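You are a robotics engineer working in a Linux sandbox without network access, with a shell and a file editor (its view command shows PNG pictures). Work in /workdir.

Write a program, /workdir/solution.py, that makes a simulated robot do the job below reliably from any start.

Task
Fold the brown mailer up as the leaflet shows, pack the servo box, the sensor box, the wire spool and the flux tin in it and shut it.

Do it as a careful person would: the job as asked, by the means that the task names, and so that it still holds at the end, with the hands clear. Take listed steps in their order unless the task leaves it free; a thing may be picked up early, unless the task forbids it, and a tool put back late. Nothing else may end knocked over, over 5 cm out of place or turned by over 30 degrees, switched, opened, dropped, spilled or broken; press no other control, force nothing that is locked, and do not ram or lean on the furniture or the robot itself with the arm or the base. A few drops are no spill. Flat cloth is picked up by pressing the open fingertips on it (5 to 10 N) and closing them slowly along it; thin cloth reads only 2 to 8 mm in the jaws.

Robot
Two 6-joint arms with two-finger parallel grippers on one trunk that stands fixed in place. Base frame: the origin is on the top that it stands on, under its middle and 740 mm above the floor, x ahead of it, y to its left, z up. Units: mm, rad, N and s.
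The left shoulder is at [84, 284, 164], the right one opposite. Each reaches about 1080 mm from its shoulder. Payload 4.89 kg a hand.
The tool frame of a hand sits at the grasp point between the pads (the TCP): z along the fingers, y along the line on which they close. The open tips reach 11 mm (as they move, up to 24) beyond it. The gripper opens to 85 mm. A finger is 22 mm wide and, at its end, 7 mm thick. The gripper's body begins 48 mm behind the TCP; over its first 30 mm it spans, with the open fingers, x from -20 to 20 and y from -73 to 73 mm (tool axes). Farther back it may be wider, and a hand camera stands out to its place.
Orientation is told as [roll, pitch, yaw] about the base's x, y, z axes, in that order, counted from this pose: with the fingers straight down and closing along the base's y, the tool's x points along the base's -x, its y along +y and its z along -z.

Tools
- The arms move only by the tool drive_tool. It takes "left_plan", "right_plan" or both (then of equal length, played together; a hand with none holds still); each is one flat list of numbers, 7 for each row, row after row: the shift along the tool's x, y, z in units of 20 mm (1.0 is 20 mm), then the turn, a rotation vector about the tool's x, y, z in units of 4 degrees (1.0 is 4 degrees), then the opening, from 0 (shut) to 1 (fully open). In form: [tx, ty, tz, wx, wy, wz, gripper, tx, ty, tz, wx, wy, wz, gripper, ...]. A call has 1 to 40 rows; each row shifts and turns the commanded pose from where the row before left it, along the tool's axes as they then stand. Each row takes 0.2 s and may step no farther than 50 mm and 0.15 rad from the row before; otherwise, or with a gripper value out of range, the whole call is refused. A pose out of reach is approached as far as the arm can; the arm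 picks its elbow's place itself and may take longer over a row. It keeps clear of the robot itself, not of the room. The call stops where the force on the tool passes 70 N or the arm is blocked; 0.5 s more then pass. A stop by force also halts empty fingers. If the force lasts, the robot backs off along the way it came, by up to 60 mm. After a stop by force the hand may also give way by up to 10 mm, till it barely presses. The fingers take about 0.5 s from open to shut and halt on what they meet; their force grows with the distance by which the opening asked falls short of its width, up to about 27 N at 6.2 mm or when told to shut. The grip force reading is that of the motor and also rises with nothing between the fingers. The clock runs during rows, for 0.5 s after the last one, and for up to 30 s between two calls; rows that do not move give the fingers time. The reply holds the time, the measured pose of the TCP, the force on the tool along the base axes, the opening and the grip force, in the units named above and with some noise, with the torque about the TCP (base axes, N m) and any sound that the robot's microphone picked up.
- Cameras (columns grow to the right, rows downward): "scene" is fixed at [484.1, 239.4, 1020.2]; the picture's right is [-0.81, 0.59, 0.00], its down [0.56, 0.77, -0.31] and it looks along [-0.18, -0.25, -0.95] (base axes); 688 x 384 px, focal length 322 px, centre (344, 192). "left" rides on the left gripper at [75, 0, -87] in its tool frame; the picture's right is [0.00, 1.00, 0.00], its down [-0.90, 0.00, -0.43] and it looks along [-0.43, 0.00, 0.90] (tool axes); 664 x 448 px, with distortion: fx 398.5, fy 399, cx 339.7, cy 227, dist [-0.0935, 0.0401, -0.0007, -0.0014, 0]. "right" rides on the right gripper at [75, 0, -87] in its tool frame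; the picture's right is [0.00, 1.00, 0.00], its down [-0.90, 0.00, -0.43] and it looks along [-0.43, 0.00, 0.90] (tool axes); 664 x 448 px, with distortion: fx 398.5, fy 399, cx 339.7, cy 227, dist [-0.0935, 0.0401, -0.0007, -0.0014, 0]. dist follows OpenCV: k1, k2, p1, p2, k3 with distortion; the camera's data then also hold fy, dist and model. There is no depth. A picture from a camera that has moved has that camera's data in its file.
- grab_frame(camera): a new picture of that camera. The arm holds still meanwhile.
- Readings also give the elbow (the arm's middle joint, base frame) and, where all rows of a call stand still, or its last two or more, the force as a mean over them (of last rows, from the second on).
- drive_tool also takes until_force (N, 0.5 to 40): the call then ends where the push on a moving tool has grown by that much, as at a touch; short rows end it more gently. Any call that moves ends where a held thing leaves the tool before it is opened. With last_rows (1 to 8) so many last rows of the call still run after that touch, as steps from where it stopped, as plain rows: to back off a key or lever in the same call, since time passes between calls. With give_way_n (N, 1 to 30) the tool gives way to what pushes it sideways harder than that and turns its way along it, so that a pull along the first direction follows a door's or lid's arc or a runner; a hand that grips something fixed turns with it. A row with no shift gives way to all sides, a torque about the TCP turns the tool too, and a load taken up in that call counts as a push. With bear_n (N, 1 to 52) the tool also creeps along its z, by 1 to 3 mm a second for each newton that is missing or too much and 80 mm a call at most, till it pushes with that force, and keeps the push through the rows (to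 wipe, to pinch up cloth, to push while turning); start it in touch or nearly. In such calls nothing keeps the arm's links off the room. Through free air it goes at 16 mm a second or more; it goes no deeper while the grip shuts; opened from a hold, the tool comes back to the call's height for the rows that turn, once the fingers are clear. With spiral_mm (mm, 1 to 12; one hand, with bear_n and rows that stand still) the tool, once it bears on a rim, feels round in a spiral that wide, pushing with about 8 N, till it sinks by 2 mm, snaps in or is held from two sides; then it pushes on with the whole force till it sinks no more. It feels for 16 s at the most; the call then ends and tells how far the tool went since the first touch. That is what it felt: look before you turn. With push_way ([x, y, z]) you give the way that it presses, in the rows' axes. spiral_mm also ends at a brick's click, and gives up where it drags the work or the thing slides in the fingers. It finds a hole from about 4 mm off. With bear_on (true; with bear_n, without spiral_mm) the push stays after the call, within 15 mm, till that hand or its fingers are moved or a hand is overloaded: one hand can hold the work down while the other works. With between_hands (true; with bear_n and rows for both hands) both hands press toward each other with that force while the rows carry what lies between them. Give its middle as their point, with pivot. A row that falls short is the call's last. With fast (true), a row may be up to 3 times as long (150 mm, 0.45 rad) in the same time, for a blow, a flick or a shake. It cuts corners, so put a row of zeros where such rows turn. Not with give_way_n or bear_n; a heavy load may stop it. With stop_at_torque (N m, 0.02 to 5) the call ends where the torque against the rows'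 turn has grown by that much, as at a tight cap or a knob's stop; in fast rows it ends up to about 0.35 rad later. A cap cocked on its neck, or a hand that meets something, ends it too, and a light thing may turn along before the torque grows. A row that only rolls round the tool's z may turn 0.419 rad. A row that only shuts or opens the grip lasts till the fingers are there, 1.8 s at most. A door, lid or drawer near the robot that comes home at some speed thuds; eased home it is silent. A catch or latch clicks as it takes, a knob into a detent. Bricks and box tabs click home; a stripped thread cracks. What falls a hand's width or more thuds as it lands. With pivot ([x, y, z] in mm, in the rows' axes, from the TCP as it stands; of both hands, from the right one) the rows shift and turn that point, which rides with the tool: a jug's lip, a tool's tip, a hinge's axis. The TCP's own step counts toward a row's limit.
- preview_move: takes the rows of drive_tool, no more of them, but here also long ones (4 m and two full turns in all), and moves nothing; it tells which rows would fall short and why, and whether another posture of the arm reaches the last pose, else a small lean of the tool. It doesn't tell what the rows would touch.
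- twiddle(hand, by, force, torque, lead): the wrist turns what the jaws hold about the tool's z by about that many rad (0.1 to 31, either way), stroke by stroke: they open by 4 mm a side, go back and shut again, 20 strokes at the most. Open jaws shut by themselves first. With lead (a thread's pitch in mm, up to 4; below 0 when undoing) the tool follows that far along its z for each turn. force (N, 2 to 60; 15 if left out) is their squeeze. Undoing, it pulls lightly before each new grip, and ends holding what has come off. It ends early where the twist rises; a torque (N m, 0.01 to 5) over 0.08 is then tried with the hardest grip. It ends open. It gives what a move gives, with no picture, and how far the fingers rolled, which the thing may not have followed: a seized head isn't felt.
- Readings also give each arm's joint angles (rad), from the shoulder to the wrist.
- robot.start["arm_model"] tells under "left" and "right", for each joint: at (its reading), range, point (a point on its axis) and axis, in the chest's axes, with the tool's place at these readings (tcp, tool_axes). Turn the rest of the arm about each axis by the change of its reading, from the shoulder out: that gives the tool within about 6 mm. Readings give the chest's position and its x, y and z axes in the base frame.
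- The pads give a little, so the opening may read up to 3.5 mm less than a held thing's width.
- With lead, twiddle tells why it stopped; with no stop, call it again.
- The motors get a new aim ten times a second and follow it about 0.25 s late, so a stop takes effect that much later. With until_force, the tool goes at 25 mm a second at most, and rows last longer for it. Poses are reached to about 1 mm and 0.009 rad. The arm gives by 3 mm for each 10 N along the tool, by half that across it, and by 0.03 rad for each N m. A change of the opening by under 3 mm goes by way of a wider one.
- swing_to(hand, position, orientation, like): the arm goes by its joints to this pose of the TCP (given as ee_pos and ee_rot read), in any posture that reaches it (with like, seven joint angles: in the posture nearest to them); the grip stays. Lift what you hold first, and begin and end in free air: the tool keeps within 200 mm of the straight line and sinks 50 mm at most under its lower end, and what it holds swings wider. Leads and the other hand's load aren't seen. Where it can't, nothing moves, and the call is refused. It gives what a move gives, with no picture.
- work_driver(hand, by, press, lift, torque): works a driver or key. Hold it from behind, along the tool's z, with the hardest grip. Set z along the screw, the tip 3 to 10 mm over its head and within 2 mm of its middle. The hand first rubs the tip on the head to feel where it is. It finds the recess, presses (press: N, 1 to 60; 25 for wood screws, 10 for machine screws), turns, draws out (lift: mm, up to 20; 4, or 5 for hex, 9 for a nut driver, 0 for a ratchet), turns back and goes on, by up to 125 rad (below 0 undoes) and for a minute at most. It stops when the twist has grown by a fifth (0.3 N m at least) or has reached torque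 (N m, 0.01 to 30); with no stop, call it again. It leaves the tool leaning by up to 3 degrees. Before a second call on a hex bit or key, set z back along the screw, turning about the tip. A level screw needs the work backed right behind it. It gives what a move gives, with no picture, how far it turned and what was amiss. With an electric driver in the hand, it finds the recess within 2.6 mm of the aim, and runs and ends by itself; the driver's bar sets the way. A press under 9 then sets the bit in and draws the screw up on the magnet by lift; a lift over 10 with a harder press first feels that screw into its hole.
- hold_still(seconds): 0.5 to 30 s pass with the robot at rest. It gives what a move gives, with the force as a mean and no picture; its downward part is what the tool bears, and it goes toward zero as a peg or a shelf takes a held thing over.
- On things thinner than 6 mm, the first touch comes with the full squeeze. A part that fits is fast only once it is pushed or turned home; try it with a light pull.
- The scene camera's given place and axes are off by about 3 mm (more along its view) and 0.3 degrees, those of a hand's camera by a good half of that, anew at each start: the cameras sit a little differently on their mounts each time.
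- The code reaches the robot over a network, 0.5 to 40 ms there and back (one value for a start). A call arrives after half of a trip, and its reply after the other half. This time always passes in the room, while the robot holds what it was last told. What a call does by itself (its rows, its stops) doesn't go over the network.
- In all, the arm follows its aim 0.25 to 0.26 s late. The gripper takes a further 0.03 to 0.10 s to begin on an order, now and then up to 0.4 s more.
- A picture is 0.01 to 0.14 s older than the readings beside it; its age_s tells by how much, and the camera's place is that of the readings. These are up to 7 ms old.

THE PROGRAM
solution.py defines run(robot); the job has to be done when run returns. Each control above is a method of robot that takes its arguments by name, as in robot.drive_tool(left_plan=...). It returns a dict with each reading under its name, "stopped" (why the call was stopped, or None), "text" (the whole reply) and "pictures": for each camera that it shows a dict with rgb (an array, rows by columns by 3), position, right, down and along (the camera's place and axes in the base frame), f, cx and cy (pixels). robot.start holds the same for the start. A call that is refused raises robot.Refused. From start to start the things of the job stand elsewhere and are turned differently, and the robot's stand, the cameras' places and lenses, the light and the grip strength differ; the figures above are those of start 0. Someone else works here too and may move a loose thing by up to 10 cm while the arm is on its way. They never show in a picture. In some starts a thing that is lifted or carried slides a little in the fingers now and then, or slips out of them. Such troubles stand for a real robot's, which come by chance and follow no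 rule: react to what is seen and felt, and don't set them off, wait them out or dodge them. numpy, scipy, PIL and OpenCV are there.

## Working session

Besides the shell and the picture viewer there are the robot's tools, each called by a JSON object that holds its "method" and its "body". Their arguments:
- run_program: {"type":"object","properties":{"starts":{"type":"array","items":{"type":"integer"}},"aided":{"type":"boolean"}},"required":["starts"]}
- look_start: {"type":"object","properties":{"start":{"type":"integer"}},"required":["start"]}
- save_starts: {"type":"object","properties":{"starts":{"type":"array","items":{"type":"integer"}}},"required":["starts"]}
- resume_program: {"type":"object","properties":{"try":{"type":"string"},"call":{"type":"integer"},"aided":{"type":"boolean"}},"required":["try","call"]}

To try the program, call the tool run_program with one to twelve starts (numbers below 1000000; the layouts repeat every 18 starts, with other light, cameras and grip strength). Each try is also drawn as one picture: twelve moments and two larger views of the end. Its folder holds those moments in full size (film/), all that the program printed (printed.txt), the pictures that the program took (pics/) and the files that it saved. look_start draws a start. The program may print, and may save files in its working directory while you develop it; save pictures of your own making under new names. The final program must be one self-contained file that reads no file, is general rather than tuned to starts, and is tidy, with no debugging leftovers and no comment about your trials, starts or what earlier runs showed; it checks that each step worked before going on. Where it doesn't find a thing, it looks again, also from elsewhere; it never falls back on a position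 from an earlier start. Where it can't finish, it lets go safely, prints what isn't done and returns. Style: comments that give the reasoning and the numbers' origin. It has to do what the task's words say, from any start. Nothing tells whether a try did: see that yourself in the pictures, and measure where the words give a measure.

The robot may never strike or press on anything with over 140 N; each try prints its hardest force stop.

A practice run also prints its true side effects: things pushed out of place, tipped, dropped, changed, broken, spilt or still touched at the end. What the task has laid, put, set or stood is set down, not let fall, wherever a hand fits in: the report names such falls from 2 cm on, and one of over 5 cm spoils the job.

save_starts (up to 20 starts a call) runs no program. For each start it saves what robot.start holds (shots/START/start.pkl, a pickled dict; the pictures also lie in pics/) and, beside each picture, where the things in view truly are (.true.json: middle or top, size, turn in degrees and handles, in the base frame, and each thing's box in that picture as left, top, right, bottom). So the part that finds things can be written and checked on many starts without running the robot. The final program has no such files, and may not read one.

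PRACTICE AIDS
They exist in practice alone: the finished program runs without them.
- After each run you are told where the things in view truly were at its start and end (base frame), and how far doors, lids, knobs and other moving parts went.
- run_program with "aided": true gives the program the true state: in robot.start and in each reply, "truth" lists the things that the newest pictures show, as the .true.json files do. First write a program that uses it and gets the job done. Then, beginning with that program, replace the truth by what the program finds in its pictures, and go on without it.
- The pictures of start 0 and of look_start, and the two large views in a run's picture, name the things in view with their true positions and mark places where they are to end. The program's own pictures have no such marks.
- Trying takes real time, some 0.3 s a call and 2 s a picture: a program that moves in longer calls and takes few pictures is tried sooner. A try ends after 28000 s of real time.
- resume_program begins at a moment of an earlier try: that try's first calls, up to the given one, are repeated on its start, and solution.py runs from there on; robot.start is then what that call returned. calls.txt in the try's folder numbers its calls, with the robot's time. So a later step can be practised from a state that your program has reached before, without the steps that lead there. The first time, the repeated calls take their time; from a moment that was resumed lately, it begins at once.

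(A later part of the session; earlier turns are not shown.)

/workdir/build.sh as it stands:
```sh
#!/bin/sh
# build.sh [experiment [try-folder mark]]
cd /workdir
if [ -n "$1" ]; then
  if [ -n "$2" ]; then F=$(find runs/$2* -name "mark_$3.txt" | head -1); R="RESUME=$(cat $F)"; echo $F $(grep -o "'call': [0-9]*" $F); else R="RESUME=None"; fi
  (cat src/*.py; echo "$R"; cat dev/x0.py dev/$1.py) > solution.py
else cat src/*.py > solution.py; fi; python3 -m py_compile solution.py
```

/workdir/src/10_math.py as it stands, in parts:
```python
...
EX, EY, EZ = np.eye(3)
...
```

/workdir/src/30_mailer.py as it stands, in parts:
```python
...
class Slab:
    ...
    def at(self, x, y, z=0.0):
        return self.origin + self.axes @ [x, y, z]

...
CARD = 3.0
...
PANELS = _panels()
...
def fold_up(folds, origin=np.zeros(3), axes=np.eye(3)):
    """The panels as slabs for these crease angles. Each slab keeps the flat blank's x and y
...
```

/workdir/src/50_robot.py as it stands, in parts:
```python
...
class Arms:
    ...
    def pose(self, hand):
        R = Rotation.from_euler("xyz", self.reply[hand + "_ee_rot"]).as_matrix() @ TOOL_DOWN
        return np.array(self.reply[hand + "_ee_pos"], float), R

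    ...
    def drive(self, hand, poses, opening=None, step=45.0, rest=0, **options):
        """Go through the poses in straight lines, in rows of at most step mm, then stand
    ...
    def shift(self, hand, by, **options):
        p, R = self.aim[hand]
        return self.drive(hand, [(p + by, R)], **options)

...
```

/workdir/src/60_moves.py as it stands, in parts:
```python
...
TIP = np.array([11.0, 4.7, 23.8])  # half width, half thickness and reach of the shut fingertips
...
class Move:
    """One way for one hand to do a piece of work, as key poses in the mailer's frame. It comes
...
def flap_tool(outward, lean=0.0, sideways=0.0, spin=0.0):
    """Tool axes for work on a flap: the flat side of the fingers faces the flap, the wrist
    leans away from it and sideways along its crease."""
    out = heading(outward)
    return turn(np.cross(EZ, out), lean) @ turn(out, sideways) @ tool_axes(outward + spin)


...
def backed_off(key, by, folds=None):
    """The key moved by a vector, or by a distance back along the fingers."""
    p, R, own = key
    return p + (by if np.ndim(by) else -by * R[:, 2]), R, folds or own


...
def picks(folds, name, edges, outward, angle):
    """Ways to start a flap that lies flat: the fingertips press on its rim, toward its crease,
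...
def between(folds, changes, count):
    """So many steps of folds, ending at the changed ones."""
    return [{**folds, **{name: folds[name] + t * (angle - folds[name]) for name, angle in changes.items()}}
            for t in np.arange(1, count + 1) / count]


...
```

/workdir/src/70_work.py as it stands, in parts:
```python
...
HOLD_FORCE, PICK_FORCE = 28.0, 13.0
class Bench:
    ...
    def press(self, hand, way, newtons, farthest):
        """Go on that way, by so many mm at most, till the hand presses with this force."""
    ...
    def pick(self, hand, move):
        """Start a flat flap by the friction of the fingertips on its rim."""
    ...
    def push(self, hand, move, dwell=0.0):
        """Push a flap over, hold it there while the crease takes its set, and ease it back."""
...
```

```bash
cd /workdir; cat src/60_moves.py
```

```text
# ---------------------------------------------------------------------------- moves
TIP = np.array([11.0, 4.7, 23.8])  # half width, half thickness and reach of the shut fingertips


# A crease that is held for some seconds keeps this share of its bend and springs back by the rest.
SET_SHARE = 0.59


class Move:
    """One way for one hand to do a piece of work, as key poses in the mailer's frame. It comes
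    in from free air at the first key and is back in free air at the last.

    A key is (position, axes, folds): folds are the crease angles that the mailer has then."""

    def __init__(self, keys, opening=0.0, touches=(), cost=0.0, **details):
        self.p, self.R = np.array([k[0] for k in keys]), np.array([k[1] for k in keys])
        self.folds = [k[2] for k in keys]
        self.openings = np.broadcast_to(opening, len(keys))
        self.opening, self.touches, self.cost = self.openings.max(), touches, cost
        self.__dict__.update(details)

    def poses(self, mailer):
        return list(zip(*mailer.to_base(self.p, self.R)))


def card_slack(slabs, p, R, opening, touches=()):
    """By how much a gripper keeps more than its due gap from the card and the table. Its pads
    are left out for the panels that they are meant to touch, and for those that lie flat."""
    balls, radii = place_gripper(p, R, opening)
    raised = {name: slab for name, slab in slabs.items() if slab.corners()[:, 2].max() > CARD}
    free = [slab for name, slab in raised.items() if name not in touches]
    touched = [slab for name, slab in raised.items() if name in touches]
    heights = balls[..., 2] - radii
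    return np.minimum.reduce([slab_gap(free, balls, radii) - CARD_GAP,
                              slab_gap(touched, balls[..., PAD_BALLS:, :], radii[PAD_BALLS:]),
                              heights[..., PAD_BALLS:].min(-1) - CARD - CARD_GAP,
                              10 * (heights.min(-1) + 1.5)])


def tip_against(R, point, way):
    """The TCP position at which the shut fingertips, pushing that way, just touch a point."""
    along = R.T[:2] @ way
    corner = R[:, :2] @ (TIP[:2] * np.tanh(4 * along))
    corner += way * (TIP[:2] @ np.abs(along) - corner @ way)
    return point - corner - TIP[2] * R[:, 2]


def flap_tool(outward, lean=0.0, sideways=0.0, spin=0.0):
    """Tool axes for work on a flap: the flat side of the fingers faces the flap, the wrist
    leans away from it and sideways along its crease."""
    out = heading(outward)
    return turn(np.cross(EZ, out), lean) @ turn(out, sideways) @ tool_axes(outward + spin)


def pushing(folds, slab, way, edge, R, overlap, rides):
    """The key at which the fingers push a panel at the point edge of its free rim, reaching
    past the rim by overlap. If the rim rides on fingers that stand steeper than the panel,
    the overlap is taken along them."""
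    rim, inward = slab.at(*edge, -CARD / 2), slab.axes[:, 2]
    along = slab.axes[:, :2] @ way
    if rides and R[:, 2] @ inward < 0:
        across = np.cross(along, inward)
        along = -unit(R[:, 2] - across * (R[:, 2] @ across))
        inward = np.cross(across, along)
    return tip_against(R, rim - overlap * along, inward), R, folds


def backed_off(key, by, folds=None):
    """The key moved by a vector, or by a distance back along the fingers."""
    p, R, own = key
    return p + (by if np.ndim(by) else -by * R[:, 2]), R, folds or own


def presses(places, opening):
    """Ways to hold the blank by pressing it on the table with both fingertips, which are spread
    so that it cannot swivel round them."""
    moves = []
    for (x, y), side, lean in itertools.product(places, range(0, 360, 30), (0, 15, -15, 28, -28, 40, -40)):
        R = tool_axes(side, lean, side)
        if abs(y) + abs(R[1, 1]) * opening / 2 > WALL_Y - 12:
            continue
        tips = np.array([x, y, CARD + TIP[0] * abs(np.sin(np.radians(lean)))])
        key = tips - tip_reach(opening) * R[:, 2], R, None
        above = backed_off(key, 8 * EZ)
        moves.append(Move([backed_off(above, 90), backed_off(above, 30), above, key], opening,
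                          cost=abs(lean) / 20 + abs(y) / 50, clamps=False))
    return moves


def clamps(s):
    """Ways to hold the box by a finished double wall, which is 10 mm thick."""
    moves = []
    for y, camera, lean in itertools.product((0, -20, 20), (90, -90), (0, 15, 30, -15)):
        R = tool_axes(camera, lean, -90)
        key = np.array([s * DOUBLE_WALL_X, y, 50.0]) - (TIP[2] - 22) * R[:, 2], R, None
        moves.append(Move([backed_off(key, 100), backed_off(key, 50), backed_off(key, 15), key], 36,
                          cost=abs(lean) / 20 + abs(y) / 50, clamps=True))
    return moves


FLOOR_PLACES = [(x, y) for x in (-54, -27, 0, 27, 54) for y in (-28, 0, 28)]
ON_FLOOR, NARROWLY_ON_FLOOR = presses(FLOOR_PLACES, 54), presses(FLOOR_PLACES, 20)
ON_SIDE_FLAP = {s: presses([(s * x, 0) for x in (125, 180)], 54) for s in SIDES}
ON_DOUBLE_WALL = {s: clamps(s) for s in SIDES}


def picks(folds, name, edges, outward, angle):
    """Ways to start a flap that lies flat: the fingertips press on its rim, toward its crease,
    and take it up by friction. A key past the rim stands for the lift, which is done by feel."""
    moves = []
    for edge, sideways, spin in itertools.product(edges, (0, 12, -12, 24, -24), (0, 180)):
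        R, out = flap_tool(outward, 0, sideways, spin), heading(outward)
        low = np.array([0, 0, TIP[1] * abs(np.sin(np.radians(sideways)))]) - TIP[2] * R[:, 2] + TIP[0] * out
        raised = {**folds, name: angle}
        start = np.array([*edge, 0.0]) + low + 6 * out + 6 * EZ, R, folds
        end = fold_up(raised)[name].at(*edge, -CARD / 2) + low, R, raised
        free = backed_off(end, 22 * out)
        moves.append(Move([backed_off(start, 60 * EZ), start, end, free, backed_off(free, 40 * EZ)], touches=[name],
                          cost=abs(sideways) / 12, name=name, angle=angle, out=out,
                          rim=np.array([*edge, 0.0]), low=low))
    return moves


def between(folds, changes, count):
    """So many steps of folds, ending at the changed ones."""
    return [{**folds, **{name: folds[name] + t * (angle - folds[name]) for name, angle in changes.items()}}
            for t in np.arange(1, count + 1) / count]


def sprung_back(before, bent):
    return {name: max(before[name], SET_SHARE * angle) if angle > before[name] else before[name]
            for name, angle in bent.items()}


def sweeps(stages, name, ways, overlap, rides=True, returns=3, also=()):
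    """Moves that push a panel through a list of folds and ease it back to where it stays.
    Each way is (a point of the panel's rim, the tool's first and last axes, a cost)."""
    peak = len(stages) - 1
    rest = sprung_back(stages[0], stages[-1])
    stages = stages + between(stages[-1], rest, returns)
    progress = np.r_[np.linspace(0, 1, peak + 1), np.linspace(1, SET_SHARE, returns + 1)[1:]]
    slabs = [fold_up(folds)[name] for folds in stages]
    first_push, last_push = slabs[0].axes[:, 2], slabs[-1].axes[:, 2]
    moves = []
    for edge, first, last, cost in ways:
        twist = Rotation.from_matrix(last @ first.T).as_rotvec()
        tools = Rotation.from_rotvec(progress[:, None] * twist).as_matrix() @ first
        keys = [pushing(folds, slab, PANELS[name][2], edge, R, overlap, rides)
                for folds, slab, R in zip(stages, slabs, tools)]
        near = backed_off(keys[0], -16 * unit(first_push * [1, 1, 0] if first_push[2] > 0 else first_push))
        free = backed_off(keys[-1], -16 * last_push)
        moves.append(Move([backed_off(near, 60), near] + keys + [free, backed_off(free, 70)], touches=[name, *also],
                          cost=cost, peak=peak + 2))
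    return moves


def front_pushes(folds, angle):
    ways = [((x, -WALL_Y - WALL_HEIGHT), *[flap_tool(-90, lean, sideways, spin)] * 2, abs(sideways) / 12 + abs(lean - 15) / 20)
            for x, lean, sideways, spin in itertools.product((-50, -30, 30, 50), (0, 15, 30), (0, 20, -20), (0, 180))]
    return sweeps([folds] + between(folds, {"front": angle}, 9), "front", ways, 11)


def back_pushes(folds, angle):
    """The back wall is raised by the lid and the tuck flap on it: a push on the far end of
    such a chain bends the crease with the longest lever, and the others only give a little."""
    loaded = {**folds, "back": folds["back"] + 12, "lid": folds["lid"] + 10, "tuck": folds["tuck"] + 3}
    ways = [((x, TUCK_END), flap_tool(90, 25, sideways, spin), flap_tool(90, lean, sideways, spin),
             abs(sideways) / 12 + abs(x) / 40)
            for x, lean, sideways, spin in itertools.product((0, -35, 35), (0, 25), (0, 20, -20), (0, 180))]
    return sweeps([folds, loaded] + between(loaded, {"back": angle}, 12), "tuck", ways, 15, returns=6)


def ear_pushes(folds, name, angle):
    """An ear is pushed low down, where the push has little lever on the springy wall."""
    s, toward = name[1], np.sign(PANELS[name][1][1])
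    ways = [((s * 141.5, toward * 74), *[tool_axes(side, lean, (0 if s > 0 else 180) + aside)] * 2, lean / 30 + abs(aside) / 40)
            for lean, aside, side in itertools.product((0, 18, 35, 46, 56), (0, 25, -25), range(0, 360, 45))
            if lean or not aside]
    return sweeps([folds] + between(folds, {name: angle}, 10), name, ways, 13, rides=False)


def side_rolls(folds, s):
    """The side flap comes up about its innermost crease till it meets the ears, and then rolls over."""
    outer, top, inner = ("outer", s), ("top", s), ("inner", s)
    loaded = {**folds, outer: folds[outer] + 12, top: folds[top] + 6, inner: folds[inner] + 6}
    upright = between(loaded, {outer: 90}, 6)
    rolled = between(upright[-1], {top: 68, inner: 68}, 6)
    outward = 0 if s > 0 else 180
    ways = [((s * INNER_END, y), flap_tool(outward, 30, s * sideways, spin), flap_tool(outward, lean, s * sideways, spin),
             abs(sideways) / 12 + abs(y) / 12)
            for y, lean, sideways, spin in itertools.product((0, -12), (0, 15), (0, 12, 24, -12), (0, 180))]
    return sweeps([folds, loaded] + upright + rolled, inner, ways, 14, returns=5, also=[top])


def side_pinches(folds, s):
    """One finger of the open hand presses the rolled flap down into the box, the other comes
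    down outside; then they squeeze the double wall, which sets its tabs in their slots."""
    outer, top, inner = ("outer", s), ("top", s), ("inner", s)
    pressed = [folds] + between(folds, {outer: 90, top: 62, inner: 62}, 5)
    squeezed = between(pressed[-1], {top: 90, inner: 90}, 4)
    pads = [fold_up(f)[inner].at(s * (INNER_END - 15), 0, -CARD / 2)[[0, 2]] * [s, 1] for f in pressed + squeezed]
    outside = [inside + 66 for inside, _ in pads[:6]] + list(SIDE_X + CARD / 2 + np.array([12, 7, 3, 0]))
    moves = []
    for y, sideways, camera in itertools.product((0, -10), (0, 12, 24, -12), (90, -90)):
        R = tool_axes(camera, sideways, -90)
        keys, openings = [], []
        for f, (inside, height), out in zip(pressed + squeezed, pads, outside):
            tips = np.array([s * (inside + out) / 2, y, max(height, 20) + TIP[0] * abs(np.sin(np.radians(sideways)))])
            keys.append((tips - tip_reach(out - inside) * R[:, 2], R, f))
            openings.append(out - inside)
        keys = [backed_off(keys[0], 60), backed_off(keys[0], 15)] + keys + [keys[-1], backed_off(keys[-1], 70)]
        moves.append(Move(keys, [66, 66] + openings + [30, 30], [outer, top, inner, ("front ear", s), ("back ear", s)],
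                          abs(sideways) / 12 + abs(y) / 12))
    return moves


class Task:
    """The moves of a working hand and, if it needs one, the holds that go with them. Whatever
    does not depend on where the mailer stands is worked out here, once."""

    def __init__(self, moves, holds=()):
        self.held, self.holds = bool(holds), []
        p, R = np.array([m.p for m in moves]), np.array([m.R for m in moves])
        stages, openings, touches = moves[0].folds, moves[0].openings, moves[0].touches
        slack = np.min([card_slack(fold_up(folds), p[:, k], R[:, k], openings[k], touches)
                        for k, folds in enumerate(stages)], 0)
        self.moves = [m for m, s in zip(moves, slack) if s > 0]
        self.costs = (np.array([m.cost for m in moves]) + np.maximum(5 - slack, 0))[slack > 0]
        if holds and self.moves:
            self._match_holds(holds, stages, p[slack > 0], R[slack > 0], openings.max())

    def _match_holds(self, holds, stages, p, R, opening):
        # A hold comes in before the work, stays through it and leaves after it.
        hold_p, hold_R = np.array([h.p for h in holds]), np.array([h.R for h in holds])
        openings, slack = np.array([h.opening for h in holds]), np.full(len(holds), 1e3)
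        for folds, key in [(f, 3) for f in stages[-3:0:-2]] + [(f, k) for f in (stages[-1], stages[0]) for k in (2, 1, 0)]:
            slabs = fold_up(folds)
            for width in np.unique(openings):
                alive = (slack > 0) & (openings == width)
                slack[alive] = np.minimum(slack[alive], card_slack(slabs, hold_p[alive, key], hold_R[alive, key], width))
        alive = slack > 0
        self.holds = [h for h, a in zip(holds, alive) if a]
        self.hold_costs = np.array([h.cost for h in self.holds]) + np.maximum(6 - slack[alive], 0)
        # A first sifting of pairs, by the grippers' big parts at a few keys.
        keys = np.unique(np.linspace(0, len(stages) - 1, 5).astype(int))
        worker, radii = place_gripper(p[:, keys], R[:, keys], opening)
        holder, _ = place_gripper(hold_p[alive, 3], hold_R[alive, 3], openings.max())
        big = radii > 20
        holder, radii = holder[:, big].astype(np.float32), radii[big].astype(np.float32)
        self.pair_slack = np.array([ball_gap(w[:, big].reshape(-1, 3).astype(np.float32), np.tile(radii, len(keys)),
                                             holder, radii) for w in worker]) - HANDS_GAP

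    def staff(self, room, mailer, holding=None, hands=HANDS):
        """The best (merit, hand, move, hold) with the mailer standing so, or None. A hand that
        is already holding the mailer is gladly left where it is."""
        best = None
        for hand in hands if self.moves else ():
            merit, work, work_radii = self._rate(room, mailer, hand, self.moves)
            merit = merit - self.costs
            if not np.isfinite(merit).any():
                continue
            if not self.held:
                i = merit.argmax()
                if best is None or merit[i] > best[0]:
                    best = merit[i], hand, self.moves[i], None
                continue
            useful = np.flatnonzero((self.pair_slack[np.isfinite(merit)] > 0).any(0)) if self.holds else []
            if not len(useful):
                continue
            hold_merit, hold, hold_radii = self._rate(room, mailer, OTHER[hand], [self.holds[j] for j in useful], [0, 3])
            kept = [holding is not None and holding[:2] == (OTHER[hand], self.holds[j]) for j in useful]
            pairs = (merit[:, None] + hold_merit - self.hold_costs[useful] + 2.5 * np.array(kept)
                     + comfort(self.pair_slack[:, useful]))
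            for flat in np.argsort(-pairs, axis=None)[:150]:
                i, j = np.unravel_index(flat, pairs.shape)
                if not np.isfinite(pairs[i, j]) or (best and pairs[i, j] <= best[0]):
                    break
                total = pairs[i, j] + comfort(ball_gap(work[i], work_radii, hold[j, -1], hold_radii).min() - HANDS_GAP - 6)
                if np.isfinite(total) and (best is None or total > best[0]):
                    best = total, hand, self.moves[i], self.holds[useful[j]]
        return best

    @staticmethod
    def _rate(room, mailer, hand, moves, keys=slice(None)):
        p, R = mailer.to_base(np.array([m.p[keys] for m in moves]), np.array([m.R[keys] for m in moves]))
        slack, q, balls, radii = room.pose_slack(hand, p, R, max(m.opening for m in moves))
        unbroken = np.abs(np.diff(q, axis=1)).max((1, 2)) < 2  # no joint may wrap round its stop
        return comfort(np.where(unbroken, slack.min(1), -1)), balls, radii


def comfort(slack):
    """A merit for slack: none of it rules a way out, more than 15 mm brings nothing more."""
    return np.where(slack > 0, np.minimum(slack - 15, 0) / 3, -np.inf)
```

```bash
cd /workdir; cat src/70_work.py dev/x0.py dev/x2.py
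```

```text
# ---------------------------------------------------------------------------- working
HOLD_FORCE, PICK_FORCE = 28.0, 13.0


class Bench:
    """The robot at its table: gets the hands about and carries tasks out."""

    def __init__(self, robot):
        self.arms = Arms(robot)
        self.room = self.mailer = self.holding = None

    def slack_function(self, hand, opening, others=None):
        other = self.arms.balls(OTHER[hand]) if others is None else others
        card = list(self.mailer.slabs().values()) if self.mailer else []

        def slack_of(q):
            slack, balls, radii = self.room.arm_slack(hand, q, opening)
            near = len(radii) - len(LINK_RADII)
            return np.minimum.reduce([slack, ball_gap(balls, radii, *other) - HANDS_GAP - 6,
                                      slab_gap(card, balls[..., :near, :], radii[:near]) - 12])
        return slack_of

    def path_to(self, hand, p, R, opening):
        goal, reach = inverse_kinematics(hand, p, R)
        widest = max(opening, self.arms.opening[hand])
        slack_of = self.slack_function(hand, widest)
        if reach < 0 or slack_of(goal) < -12:
            return None
        return find_path(hand, self.arms.joints(hand), goal, slack_of)

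    def travel(self, hand, p, R, opening):
        """Take a hand through free air to a pose; the other arm makes way if need be."""
        path = self.path_to(hand, p, R, opening)
        if path is None and not self.holding:
            self.park(OTHER[hand], self.room.pose_slack(hand, p, R, opening)[2:])
            path = self.path_to(hand, p, R, opening)
        if path is None:
            raise Trouble(f"the {hand} arm has no free way")
        self.arms.follow(hand, path, opening)

    def park(self, hand, *keep_off):
        """Take an arm to the nearest posture that is well clear of some sets of balls."""
        arms = self.arms
        now, opening = arms.joints(hand), arms.opening[hand]
        p, R = arms.aim[hand]
        rng = np.random.default_rng(1)
        upright = tool_axes(np.degrees(np.arctan2(R[1, 0], R[0, 0])))
        p = p + rng.normal(size=(600, 3)) * [170, 170, 0] + EZ * rng.uniform(0, 350, (600, 1))
        q, reach = inverse_kinematics(hand, p, np.array([R, upright] * 300))
        q = np.vstack([now, q[reach > 0]])
        slack_of = self.slack_function(hand, opening)
        _, balls, radii = self.room.arm_slack(hand, q, opening)
        gap = np.min([ball_gap(balls[:, None], radii, b.reshape(-1, len(r), 3), r).min(1) for b, r in keep_off], 0)
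        cost = length((q - now) * JOINT_SWEEP) + 8 * np.maximum(70 - gap, 0) + 15 * np.maximum(20 - slack_of(q), 0)
        cost[0] -= 300
        cost[(gap < HANDS_GAP + 12) | ((slack_of(q) < 0) & (np.arange(len(q)) > 0))] = np.inf
        for i in np.argsort(cost)[:6]:
            if np.isfinite(cost[i]) and i == 0:
                return
            path = find_path(hand, now, q[i], slack_of) if np.isfinite(cost[i]) else None
            if path:
                return arms.follow(hand, path)
        raise Trouble(f"the {hand} arm cannot make way")

    def swept(self, hand, move):
        return self.room.pose_slack(hand, *self.mailer.to_base(move.p, move.R), move.opening)[2:]

    def press(self, hand, way, newtons, farthest):
        """Go on that way, by so many mm at most, till the hand presses with this force."""
        arms = self.arms
        z = arms.aim[hand][1][:, 2]
        give = 0.15 * (way + z * (z @ way))  # the arm gives 0.3 mm per N along the tool, half that across
        gone = 0.0
        while gone < farthest:
            missing = newtons + arms.force(hand) @ way
            if missing < 0.15 * newtons:
                return
            step = give * missing if missing < newtons - 3 else way * min(2.5, newtons * give @ way)
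            arms.shift(hand, step, step=2, rest=2)
            gone += length(step)
        raise Trouble(f"the {hand} hand met nothing to press on")

    def take_hold(self, hand, hold):
        poses = hold.poses(self.mailer)
        self.travel(hand, *poses[0], hold.opening)
        self.arms.drive(hand, poses[1:3], step=25, rest=1)
        self.arms.drive(hand, poses[3:], step=3, rest=2)
        if hold.clamps:
            self.arms.drive(hand, [], 0, rest=4)
        else:
            self.press(hand, -EZ, HOLD_FORCE, 22)
        self.holding = hand, hold, poses

    def let_go(self):
        if self.holding:
            hand, hold, poses = self.holding
            self.holding = None
            if hold.clamps:
                self.arms.drive(hand, [], hold.opening, rest=3)
            try:
                self.arms.drive(hand, poses[2:3], step=4)
            except Trouble:  # lifting both tips off the card can be taken for a dropped thing
                self.arms.drive(hand, poses[2:3], step=4)
            self.arms.drive(hand, poses[1::-1], step=30)

    def prepare(self, task):
        """Bring the hands into place for a task. Returns the working hand and its move."""
        staffing = task.staff(self.room, self.mailer, self.holding)
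        if staffing is None:
            raise Trouble("the hands cannot get at the mailer")
        _, hand, move, hold = staffing
        if self.holding and self.holding[:2] != (OTHER[hand], hold):
            self.let_go()
        if hold and not self.holding:
            self.park(hand, self.swept(OTHER[hand], hold))
            self.take_hold(OTHER[hand], hold)
        elif not hold:
            self.park(OTHER[hand], self.swept(hand, move))
        self.travel(hand, *move.poses(self.mailer)[0], move.openings[0])
        return hand, move

    def pick(self, hand, move):
        """Start a flat flap by the friction of the fingertips on its rim."""
        arms, mailer = self.arms, self.mailer
        poses = move.poses(mailer)
        R, out = poses[0][1], mailer.axes @ move.out
        arms.drive(hand, poses[1:2], step=25, rest=2)
        # The tips have to be on the table to meet a rim that is only 3 mm high.
        arms.shift(hand, -EZ * (6.8 + arms.pose(hand)[0][2] - poses[1][0][2]), step=3, rest=1)
        arms.shift(hand, -6 * out, step=3, rest=2)
        self.press(hand, -out, PICK_FORCE, 14)
        start = arms.aim[hand][0] * [1, 1, 0] + EZ * (poses[1][0][2] - 6)
        radius = (move.rim[:2] - PANELS[move.name][1]) @ move.out[:2] - 0.3 * PICK_FORCE
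        arc = [(start + radius * ((np.cos(a) - 1) * out + np.sin(a) * EZ), R)
               for a in np.radians(np.linspace(0, move.angle, int(move.angle / 3))[1:])]
        arms.drive(hand, arc, rest=1)
        arms.drive(hand, poses[3:], step=12)

    def push(self, hand, move, dwell=0.0):
        """Push a flap over, hold it there while the crease takes its set, and ease it back."""
        poses = move.poses(self.mailer)
        self.arms.drive(hand, poses[1:2], step=25)
        self.arms.drive(hand, poses[2:move.peak + 1], step=8, rest=1)
        self.arms.wait(dwell)
        self.arms.drive(hand, poses[move.peak + 1:-1], step=12)
        self.arms.drive(hand, poses[-1:], step=30)

    def pinch(self, hand, move):
        poses = move.poses(self.mailer)
        self.arms.drive(hand, poses[1:2], step=25)
        self.arms.drive(hand, poses[2:8], step=6)
        for pose, opening in zip(poses[8:-2], move.openings[8:-2]):
            self.arms.drive(hand, [pose], opening, step=6)
        self.arms.drive(hand, [], 0, rest=5)
        self.arms.drive(hand, [], move.openings[-1], rest=3)
        self.arms.drive(hand, poses[-1:], step=30)


# ======== dev harness
import time
LOG=True; LOOK=False
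np.set_printoptions(precision=1,suppress=True,linewidth=200)
TN={'front':'front wall','back':'back wall','lid':'lid','tuck':'tuck flap'}
for s_,w_ in ((1,'right'),(-1,'left')):
    for a_,b_ in (('front ear','front ear'),('back ear','back ear'),('wing','lid wing'),('outer','outer wall'),('top','wall top'),('inner','inner wall')): TN[a_,s_]=w_+' '+b_
SHORT={k:(k if isinstance(k,str) else ''.join(w[0] for w in k[0].split())+'+-'[k[1]<0]) for k in TN}
def wall(point,inward):
    n=heading(inward); return Slab(np.array([*point,0.])-n*500,np.column_stack([np.cross(EZ,n),EZ,n]),rectangle(-3000,3000,-100,2000),500)
def leaflet_slab(c,yaw):
    M=turn(EZ,yaw); up=unit(M@[0,170,265.]); x=M[:,0]
    return Slab(np.array([c[0],c[1],0])+M@[0,-96,0],np.column_stack([x,up,np.cross(x,up)]),rectangle(-212,212,0,318),5)
class Spy:
    def __init__(s,robot): s.r=robot; s.start=robot.start; s.T={}; s.seen=set(); s.note(robot.start); s.log=False; s.b=None; s.n=0
    def note(s,l):
        s.seen=set()
        for t in l.get('truth',[]): s.T[t['name']]=t; s.seen.add(t['name'])
        return l
    def folds(s): return ' '.join('%s%s=%d'%(SHORT[k],'' if 'brown mailer '+n in s.seen else '?',s.T['brown mailer '+n]['now']) for k,n in TN.items() if 'brown mailer '+n in s.T and abs(s.T['brown mailer '+n]['now'])>.5)
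    def __getattr__(s,name):
        f=getattr(s.r,name)
        def g(**k):
            l=s.note(f(**k)); s.n+=1
            if s.log and name in('drive_tool','hold_still'):
                h=s.h='left' if 'left_plan' in k else 'right' if 'right_plan' in k else s.h; m=s.b.mailer; t=s.T.get('brown mailer',{})
                F=np.array(l.get(h+'_mean force',l[h+'_force']))
                print(' #%d %s t%.0f'%(s.n,h[0],l['time']),m.from_base(np.array(l[h+'_ee_pos'])),'F',F@m.axes,'w%.1f'%l[h+'_gripper_width'],s.folds(),'m',m.from_base(np.array(t.get('centre',[0,0,0]))),t.get('yaw'),t.get('tilt'),(l['stopped'] or '')[:70],l.get('sound',''))
            return l
        return g
def truth_mailer(b,cams=()):
    spy=b.arms.robot
    for c in cams: b.arms.picture(c)
    t=spy.T['brown mailer']; f=dict(b.mailer.folds) if b.mailer else dict(FLAT)
    for k,n in TN.items():
        if 'brown mailer '+n in spy.T: f[k]=spy.T['brown mailer '+n]['now']
    b.mailer=Mailer(t['centre'][0],t['centre'][1],t['yaw'],f); print('truth',t['centre'],t['yaw'],spy.folds())
def setup(robot):
    spy=Spy(robot); b=Bench(spy); spy.b=b; spy.h='left'
    b.room=Room(None,[wall((0,530),-90),wall((-430,0),0)],[leaflet_slab((-176,-100),90),Slab([234,256,13],turn(EZ,-99),rectangle(-95,95,-120,120),14)])
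    if RESUME:
        b.mailer=Mailer(*RESUME['mailer']); spy.n=RESUME['call']; b.arms.aim={h:(np.array(p),np.array(R)) for h,(p,R) in RESUME['aim'].items()}; b.arms.opening=RESUME['opening']; spy.T=RESUME['T']
    else: truth_mailer(b)
    return spy,b
def do(b,moves,kind,held=ON_FLOOR,**kw):
    t0=time.time(); task=Task(moves,held); t1=time.time()
    st=task.staff(b.room,b.mailer,b.holding)
    print('task',len(moves),len(task.moves),len(getattr(task,"holds",[])),'%.1fs %.1fs'%(t1-t0,time.time()-t1),st and (round(st[0],1),st[1],st[2].p[2],st[2].R[2][:,2]*100,st[3] and (st[3].p[3],st[3].R[3][:,2]*100)))
    spy=b.arms.robot; spy.log=False
    hand,move=b.prepare(task); truth_mailer(b,[hand] if LOOK else []); spy.log=LOG
    getattr(b,kind)(hand,move,**kw); spy.log=False
    truth_mailer(b,[hand])
    return hand,move
def stage(b,name):
    """True if this stage is to be run; prints a resume mark."""
    global RESUME
    if RESUME:
        if RESUME['name']!=name: return False
        RESUME=None
    else:
        b.let_go(); b.arms.drive('left',[],rest=1); m=b.mailer; spy=b.arms.robot
        open('mark_%s.txt'%name,'w').write(repr(dict(name=name,call=spy.n,mailer=[float(m.origin[0]),float(m.origin[1]),float(m.yaw),{k:float(v) for k,v in m.folds.items()}],aim={h:(p.tolist(),R.tolist()) for h,(p,R) in b.arms.aim.items()},opening={h:float(v) for h,v in b.arms.opening.items()},T=spy.T)))
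    print('== STAGE',name,b.arms.robot.n); return True
def run(robot):
    global LOG
    spy,b=setup(robot); F=lambda:b.mailer.folds; SD=ON_SIDE_FLAP[1]+ON_SIDE_FLAP[-1]
    if stage(b,'front'):
        LOG=False
        do(b,picks(F(),'front',[(x,-114.5) for x in (-55,-32,32,55)],-90,50),'pick')
        do(b,front_pushes(F(),133),'push',dwell=8)
    LOG=True
    if stage(b,'back'):
        do(b,picks(F(),'tuck',[(x,277) for x in (-30,0,30)],90,55),'pick')
        do(b,back_pushes(F(),132),'push',SD,dwell=8)
        truth_mailer(b,['scene'])
    for s in SIDES:
      if stage(b,'ears%d'%s):
        for e in ('back ear','front ear'):
            do(b,ear_pushes(F(),(e,s),145),'push',ON_FLOOR+SD,dwell=8)
        truth_mailer(b,['scene'])
    for s in SIDES:
        H=NARROWLY_ON_FLOOR+(ON_SIDE_FLAP[-1] if s>0 else ON_DOUBLE_WALL[1])
        if stage(b,'side%d'%s):
            do(b,picks(F(),('inner',s),[(s*214,0)],0 if s>0 else 180,60),'pick',ON_FLOOR+NARROWLY_ON_FLOOR)
        if stage(b,'roll%d'%s):
            do(b,side_rolls(F(),s),'push',H,dwell=8)
        if stage(b,'pinch%d'%s):
            do(b,side_pinches(F(),s),'pinch',H)
            truth_mailer(b,['scene'])
    stage(b,'end')
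```

```bash
cd /workdir; ls runs/; cat runs/018_start2/printed.txt | cut -c1-220; cat dev/t1.py dev/draw.py dev/viz.py
```

```text
002_start2
003_start2
004_start2
005_start2
006_start2
008_start7
009_start2
010_start9
011_start9
012_start3
013_start2
014_start9
015_start2
016_start2
017_start2
018_start2
truth [323.0, -148.0, 2.0] 96.0 
== STAGE front 1
task 40 40 772 0.3s 1.1s (np.float64(0.0), 'left', array([  32. , -105.9,   68.8]), array([   0.,    0., -100.]), (array([-54.,   0.,  23.]), array([   0.,    0., -100.])))
truth [323.0, -148.0, 2.0] 96.0 
truth [321.0, -148.0, 2.0] 97.0 front=21
task 72 72 255 0.4s 0.9s (np.float64(-0.7), 'right', array([ -50. , -125.1,   30.5]), array([ -0. ,  25.9, -96.6]), (array([54., 28., 23.]), array([   0.,    0., -100.])))
truth [321.0, -148.0, 2.0] 97.0 front=21
truth [321.0, -149.0, 2.0] 96.0 front=77
== STAGE back 39
task 30 30 625 0.3s 0.9s (np.float64(-1.0), 'right', array([  4.9, 266.7,  68.2]), array([-20.8,   0. , -97.8]), (array([-54.,   0.,  23.]), array([   0.,    0., -100.])))
truth [321.0, -149.0, 2.0] 96.0 front=77
 #48 r t112 [  4.6 291.4  33. ] F [ 0.  -0.1 -0.1] w0.1 front=77 m [0. 0. 2.] 96.0 0  
 #49 r t114 [  4.6 291.9  24. ] F [-1.7  0.7  5.2] w0.1 front=77 m [0. 0. 2.] 96.0 0  
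 #50 r t115 [  5.9 287.4  24. ] F [-0.2  4.1  7.4] w0.1 front=77 m [0. 0. 2.] 96.0 0  
 #51 r t116 [  5.9 286.4  24.1] F [ 1.5 10.8  8.3] w0.1 front=77 m [0. 0. 2.] 96.0 0  
 #52 r t118 [  5.9 286.3  24.1] F [ 1.5 11.   8.2] w0.1 front=77 m [0. 0. 2.] 96.0 0  
 #53 r t119 [  5.9 286.3  24.1] F [ 1.2 10.6  8.3] w0.1 front=77 m [-0.1 -1.   2. ] 96.0 0  
 #54 r t120 [  5.6 286.1  24.1] F [ 3.5 10.7  7.5] w0.1 front=77 m [-0.1 -1.   2. ] 96.0 0  
 #55 r t121 [  5.5 285.9  24.1] F [ 4.1 11.5  7.4] w0.1 front=77 m [-0.1 -1.   2. ] 96.0 0  
 #56 r t125 [  5.2 267.7  65.5] F [ 3.9 17.7  3.3] w0.1 front=77 lid=10 tuck=12 o-=0 m [ -1.3 -11.9   2. ] 96.0 0  
 #57 r t127 [  3.2 287.2 110.6] F [-0.1  0.5 -0.4] w0.1 front=77 tuck=1 o-=0 m [ -1.3 -11.9   2. ] 96.0 0  
truth [333.0, -149.0, 2.0] 96.0 front=77 tuck=1 o-=0
task 36 0 0 0.2s 0.0s None
Traceback (most recent call last):
  File "solution.py", line 990, in run
    do(b,back_pushes(F(),132),'push',SD,dwell=8)
    ~~^^^^^^^^^^^^^^^^^^^^^^^^^^^^^^^^^^^^^^^^^^
  File "solution.py", line 966, in do
    hand,move=b.prepare(task); truth_mailer(b,[hand] if LOOK else []); spy.log=LOG
              ~~~~~~~~~^^^^^^
  File "solution.py", line 867, in prepare
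    raise Trouble("the hands cannot get at the mailer")
<run_path>.Trouble: the hands cannot get at the mailer
import sys; sys.path[:0]=['/workdir','/workdir/dev']
from solution import *
room=Room(None,[wall((0,530),-90),wall((-430,0),0)],[leaflet_slab((-176,-100),90),Slab([234,256,13],turn(EZ,-99),rectangle(-95,95,-120,120),14)])
def tasks():
    f=dict(FLAT); FL=ON_FLOOR; SD=ON_SIDE_FLAP[1]+ON_SIDE_FLAP[-1]
    yield 'pick front',picks(f,'front',[(x,-114.5) for x in (-55,-32,32,55)],-90,50),FL
    f={**f,'front':20}; yield 'push front',front_pushes(f,132),FL
    f={**f,'front':77}; yield 'pick tuck',picks(f,'tuck',[(x,277) for x in (-30,0,30)],90,55),FL
    f={**f,'tuck':25}; yield 'push back',back_pushes(f,132),SD
    f={**f,'back':76,'lid':2}
    for s in SIDES:
        for e in ('back ear','front ear'):
            yield (e,s),ear_pushes(f,(e,s),145),FL+SD
            f={**f,(e,s):85}
    for s in SIDES:
        yield ('pick side',s),picks(f,('inner',s),[(s*214,0)],0 if s>0 else 180,60),FL
        f={**f,('inner',s):15,('top',s):15}
        yield ('roll',s),side_rolls(f,s),NARROWLY_ON_FLOOR+(ON_SIDE_FLAP[-1] if s>0 else ON_DOUBLE_WALL[1])
        f={**f,('inner',s):40,('top',s):40,('outer',s):53}
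        yield ('pinch',s),side_pinches(f,s),NARROWLY_ON_FLOOR+(ON_SIDE_FLAP[-1] if s>0 else ON_DOUBLE_WALL[1])
        f={**f,('inner',s):90,('top',s):90,('outer',s):90,('front ear',s):90,('back ear',s):90,'front':86,'back':86}
if __name__=='__main__':
  for n,mv,on in tasks():
    t0=time.time(); T=Task(mv,on); out=[]
    for m in (Mailer(323,-148,96),Mailer(300,-60,90),Mailer(250,-60,135),Mailer(250,-60,45)):
        st=T.staff(room,m); out.append(st and '%.1f%s'%(st[0],st[1][0]))
    print(n,len(mv),len(T.moves),len(getattr(T,'holds',[])),out,'%.1fs'%(time.time()-t0))
import sys; sys.path[:0]=['/workdir','/workdir/dev']
from solution import *
def view(folds,hands,az,el=15,size=330,scale=.72,title=''):
    im=np.full((size,size,3),255,np.uint8); d=heading(az)*np.cos(np.radians(el))-EZ*np.sin(np.radians(el)); r=unit(np.cross(d,EZ)); up=np.cross(r,d)
    pr=lambda P:np.stack([size/2+scale*(P@r),size*.78-scale*(P@up)],-1)
    items=[]
    for n,s in fold_up(folds).items(): c=s.corners(); items.append((c.mean(0)@d,'p',pr(c),abs(s.axes[:,2]@unit([.3,.5,.8]))))
    for i,(p,R,w) in enumerate(hands):
        for c,rr in zip(*place_gripper(p,R,w)): items.append((c@d,'b',pr(c),(rr,i)))
    for z,k,a,b in sorted(items,key=lambda x:-x[0]):
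        if k=='p': cv2.fillPoly(im,[a.astype(np.int32)],tuple(float(x) for x in np.array([120,170,220])*(.6+.4*b))); cv2.polylines(im,[a.astype(np.int32)],True,(0,0,0))
        else: cv2.circle(im,tuple(a.astype(int).tolist()),int(b[0]*scale),[(200,0,0),(0,150,0)][b[1]],1)
    cv2.putText(im,title,(3,12),0,.4,(0,0,0)); return im
def worst(move):
    out=[]
    for k,(p,R,f,w) in enumerate(zip(move.p,move.R,move.folds,move.openings)):
        B,r=place_gripper(p,R,w); best=(1e3,)
        for n,s in fold_up(f).items():
            g=s.distance(B)-r
            if n in move.touches or s.corners()[:,2].max()<=3: g[:PAD_BALLS]=1e3
            if g.min()<best[0]: best=(round(float(g.min()),1),n,int(g.argmin()))
        out.append((k,*best))
    return sorted(out,key=lambda x:x[1])[:3]
import json,numpy as np,cv2
from PIL import Image
def load(p):
    c=json.load(open(p+'.json')); c['rgb']=np.array(Image.open(p+'.png').convert('RGB')); return c
def project(c,P):
    P=np.asarray(P,float); d=P-np.array(c['position'])
    z=d@np.array(c['along']); x=d@np.array(c['right'])/z; y=d@np.array(c['down'])/z
    bad=z<1
    if 'dist' in c:
        k1,k2,p1,p2,k3=c['dist']; r=x*x+y*y; bad=bad|(r>1.6); f=1+k1*r+k2*r*r+k3*r**3
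        x,y=x*f+2*p1*x*y+p2*(r+2*x*x),y*f+p1*(r+2*y*y)+2*p2*x*y
    uv=np.stack([c['cx']+c['f']*x,c['cy']+c.get('fy',c['f'])*y],-1)
    uv[bad]=-1000
    return uv
def rect(c,O,U,V,ur,vr,res):
    u=np.arange(ur[0],ur[1],res); v=np.arange(vr[1],vr[0],-res)
    P=np.array(O,float)+u[None,:,None]*np.array(U)+v[:,None,None]*np.array(V)
    uv=project(c,P).astype(np.float32)
    return cv2.remap(c['rgb'],uv[...,0]-.5,uv[...,1]-.5,cv2.INTER_CUBIC)
def grid(im,ur,vr,res,step,col=(255,255,0)):
    im=im.copy(); o=im.copy()
    for u in np.arange(np.ceil(ur[0]/step)*step,ur[1],step):
        x=int(round((u-ur[0])/res)); cv2.line(o,(x,0),(x,im.shape[0]),col,1); cv2.putText(im,str(int(u)),(x+1,10),0,.35,col)
    for v in np.arange(np.ceil(vr[0]/step)*step,vr[1],step):
        y=int(round((vr[1]-v)/res)); cv2.line(o,(0,y),(im.shape[1],y),col,1); cv2.putText(im,str(int(v)),(0,y-1),0,.35,col)
    return cv2.addWeighted(im,.75,o,.25,0)
```

View /workdir/pics/leaf11.png

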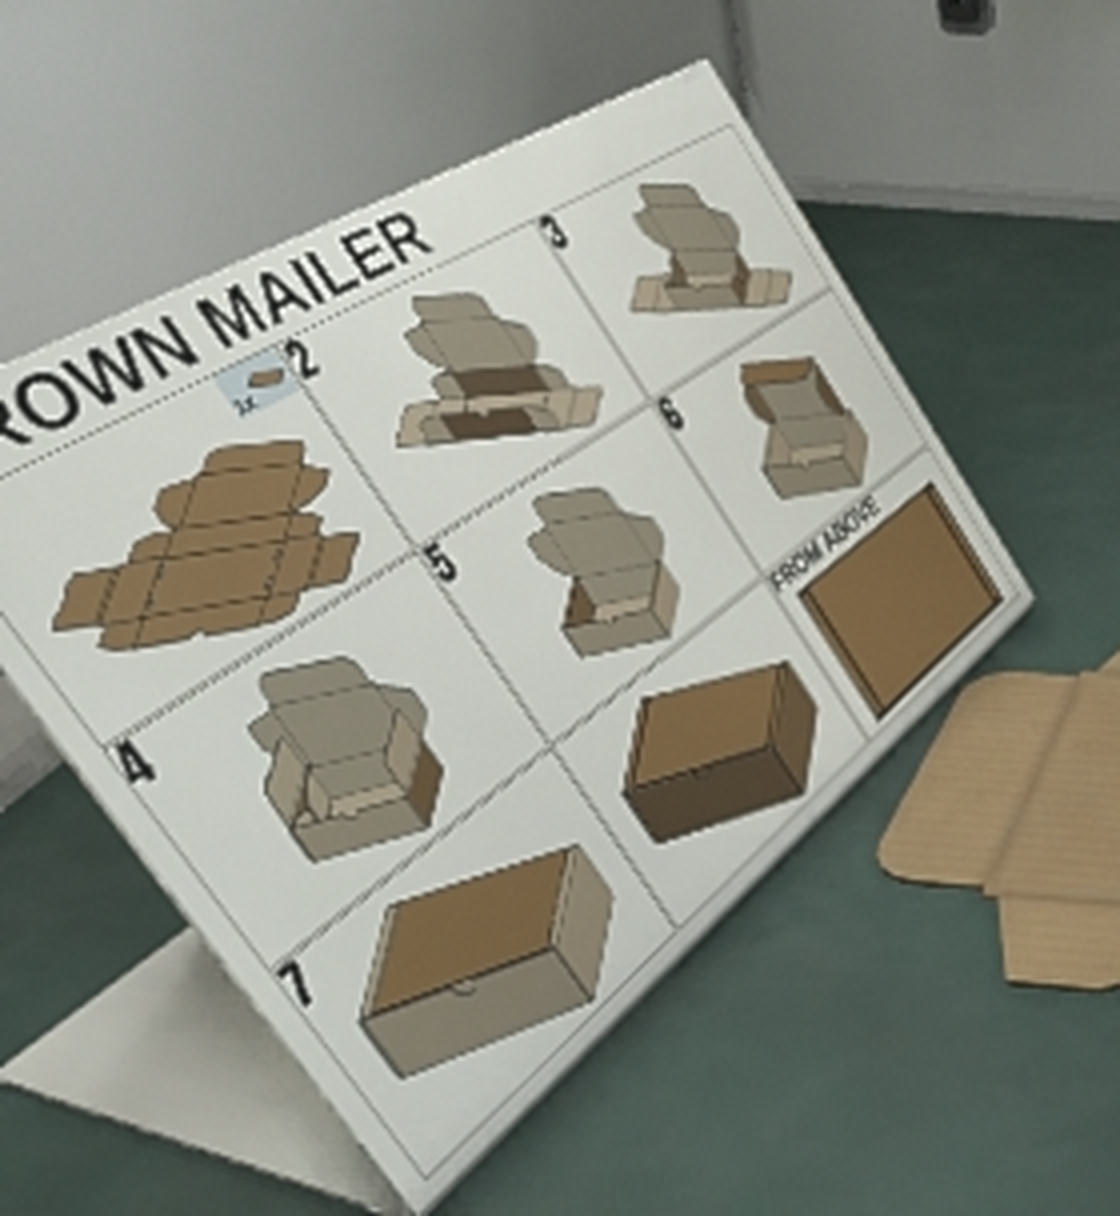

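View /workdir/pics/lay0.png

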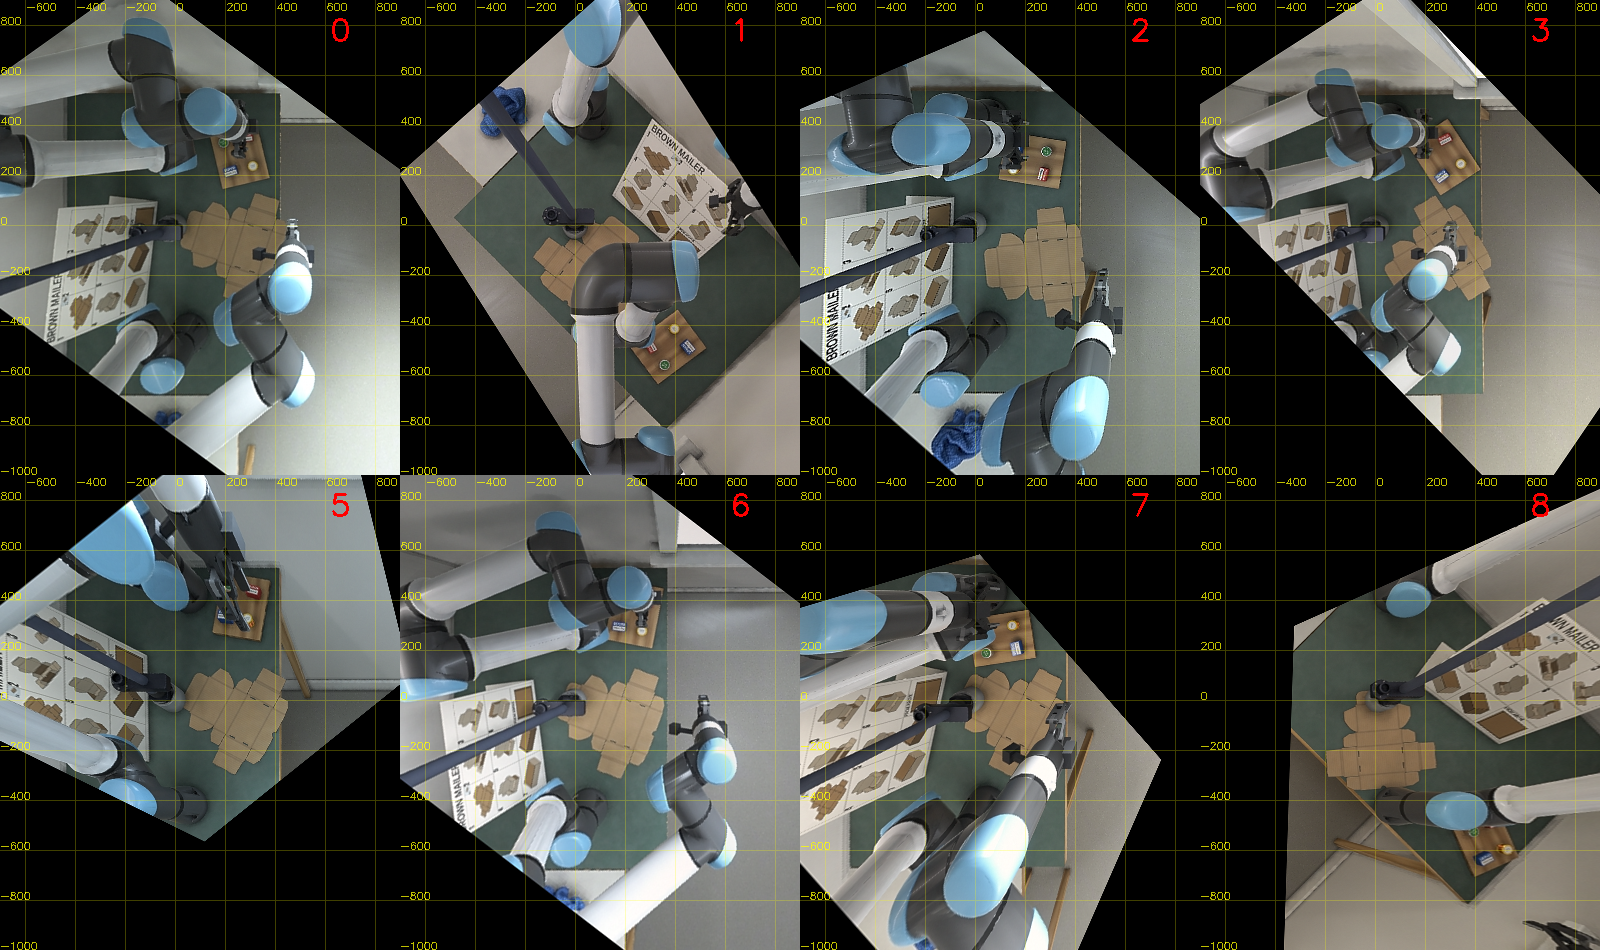

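```bash
cd /workdir; python3 - <<'E'
import re
s=open('src/60_moves.py').read()
old=s[s.index('def picks('):s.index('def between(')]
new='''def picks(folds, name, edges, angle, newtons):
    """Ways to start a flap that lies flat: the fingertips press on its far rim, toward its crease,
    and take it up by friction. A key past the rim stands for the lift, which is done by feel."""
    moves, out = [], np.array([*PANELS[name][2], 0.0])
    outward, raised = np.degrees(np.arctan2(out[1], out[0])), {**folds, name: angle}
    for edge, sideways, spin in itertools.product(edges, (0, 12, -12, 24, -24), (0, 180)):
        R = flap_tool(outward, 0, sideways, spin)
        low = np.array([0, 0, TIP[1] * abs(np.sin(np.radians(sideways)))]) - TIP[2] * R[:, 2] + TIP[0] * out
        start = np.array([*edge, 0.0]) + low + 6 * out + 6 * EZ, R, folds
        end = fold_up(raised)[name].at(*edge, -CARD / 2) + low, R, raised
        radius = (np.array(edge) - PANELS[name][1]) @ out[:2]
        free = backed_off(end, (12 + radius / 6) * out)
        moves.append(Move([backed_off(start, 60 * EZ), start, end, free, backed_off(free, 40 * EZ)],
                          touches=[name, "tuck", ("inner", 1), ("inner", -1)], cost=abs(sideways) / 12,
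                          angle=angle, out=out, radius=radius, newtons=newtons))
    return moves


'''
s=s.replace(old,new); open('src/60_moves.py','w').write(s)
s=open('src/70_work.py').read()
old=s[s.index('    def pick('):s.index('    def push(')]
new='''    def pick(self, hand, move):
        """Start a flat flap by the friction of the fingertips on its rim."""
        arms, mailer = self.arms, self.mailer
        poses = move.poses(mailer)
        R, out = poses[0][1], mailer.axes @ move.out
        arms.drive(hand, poses[1:2], step=25, rest=2)
        # The tips have to be down at the table to meet a rim that is only 3 mm high.
        arms.shift(hand, -EZ * (6 + arms.pose(hand)[0][2] - poses[1][0][2]), step=3, rest=1)
        arms.shift(hand, -6 * out, step=3, rest=2)
        self.press(hand, -out, move.newtons, 14)
        start = arms.aim[hand][0] * [1, 1, 0] + EZ * (poses[1][0][2] - 6)
        # The way closes in on the crease a little, or the press would be lost as the card bends.
        angles = np.radians(np.linspace(0, move.angle, int(move.angle / 3))[1:])
        radii = move.radius - 0.2 * move.newtons - 2 * np.minimum(angles / 0.3, 1)
        start = start - (move.radius - 0.2 * move.newtons) * out
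        arms.drive(hand, [(start + r * (np.cos(a) * out + np.sin(a) * EZ), R) for a, r in zip(angles, radii)], step=7, rest=10)
        arms.drive(hand, poses[3:], step=12)

'''
s=s.replace(old,new).replace('HOLD_FORCE, PICK_FORCE = 28.0, 13.0','HOLD_FORCE = 32.0'); open('src/70_work.py','w').write(s)
s=open('dev/x2.py').read()
s=s.replace("picks(F(),'front',[(x,-114.5) for x in (-55,-32,32,55)],-90,50)","picks(F(),'front',[(x,-114.5) for x in (-55,-32,32,55)],50,13)")
s=s.replace("picks(F(),'tuck',[(x,277) for x in (-30,0,30)],90,55)","picks(F(),'back',[(x,277) for x in (-30,0,30)],42,8)")
s=s.replace("picks(F(),('inner',s),[(s*214,0)],0 if s>0 else 180,60)","picks(F(),('outer',s),[(s*214,0)],48,8)")
open('dev/x2.py','w').write(s)
E
./build.sh x2 018 back
```

```text
runs/018_start2/mark_back.txt 'call': 39
```

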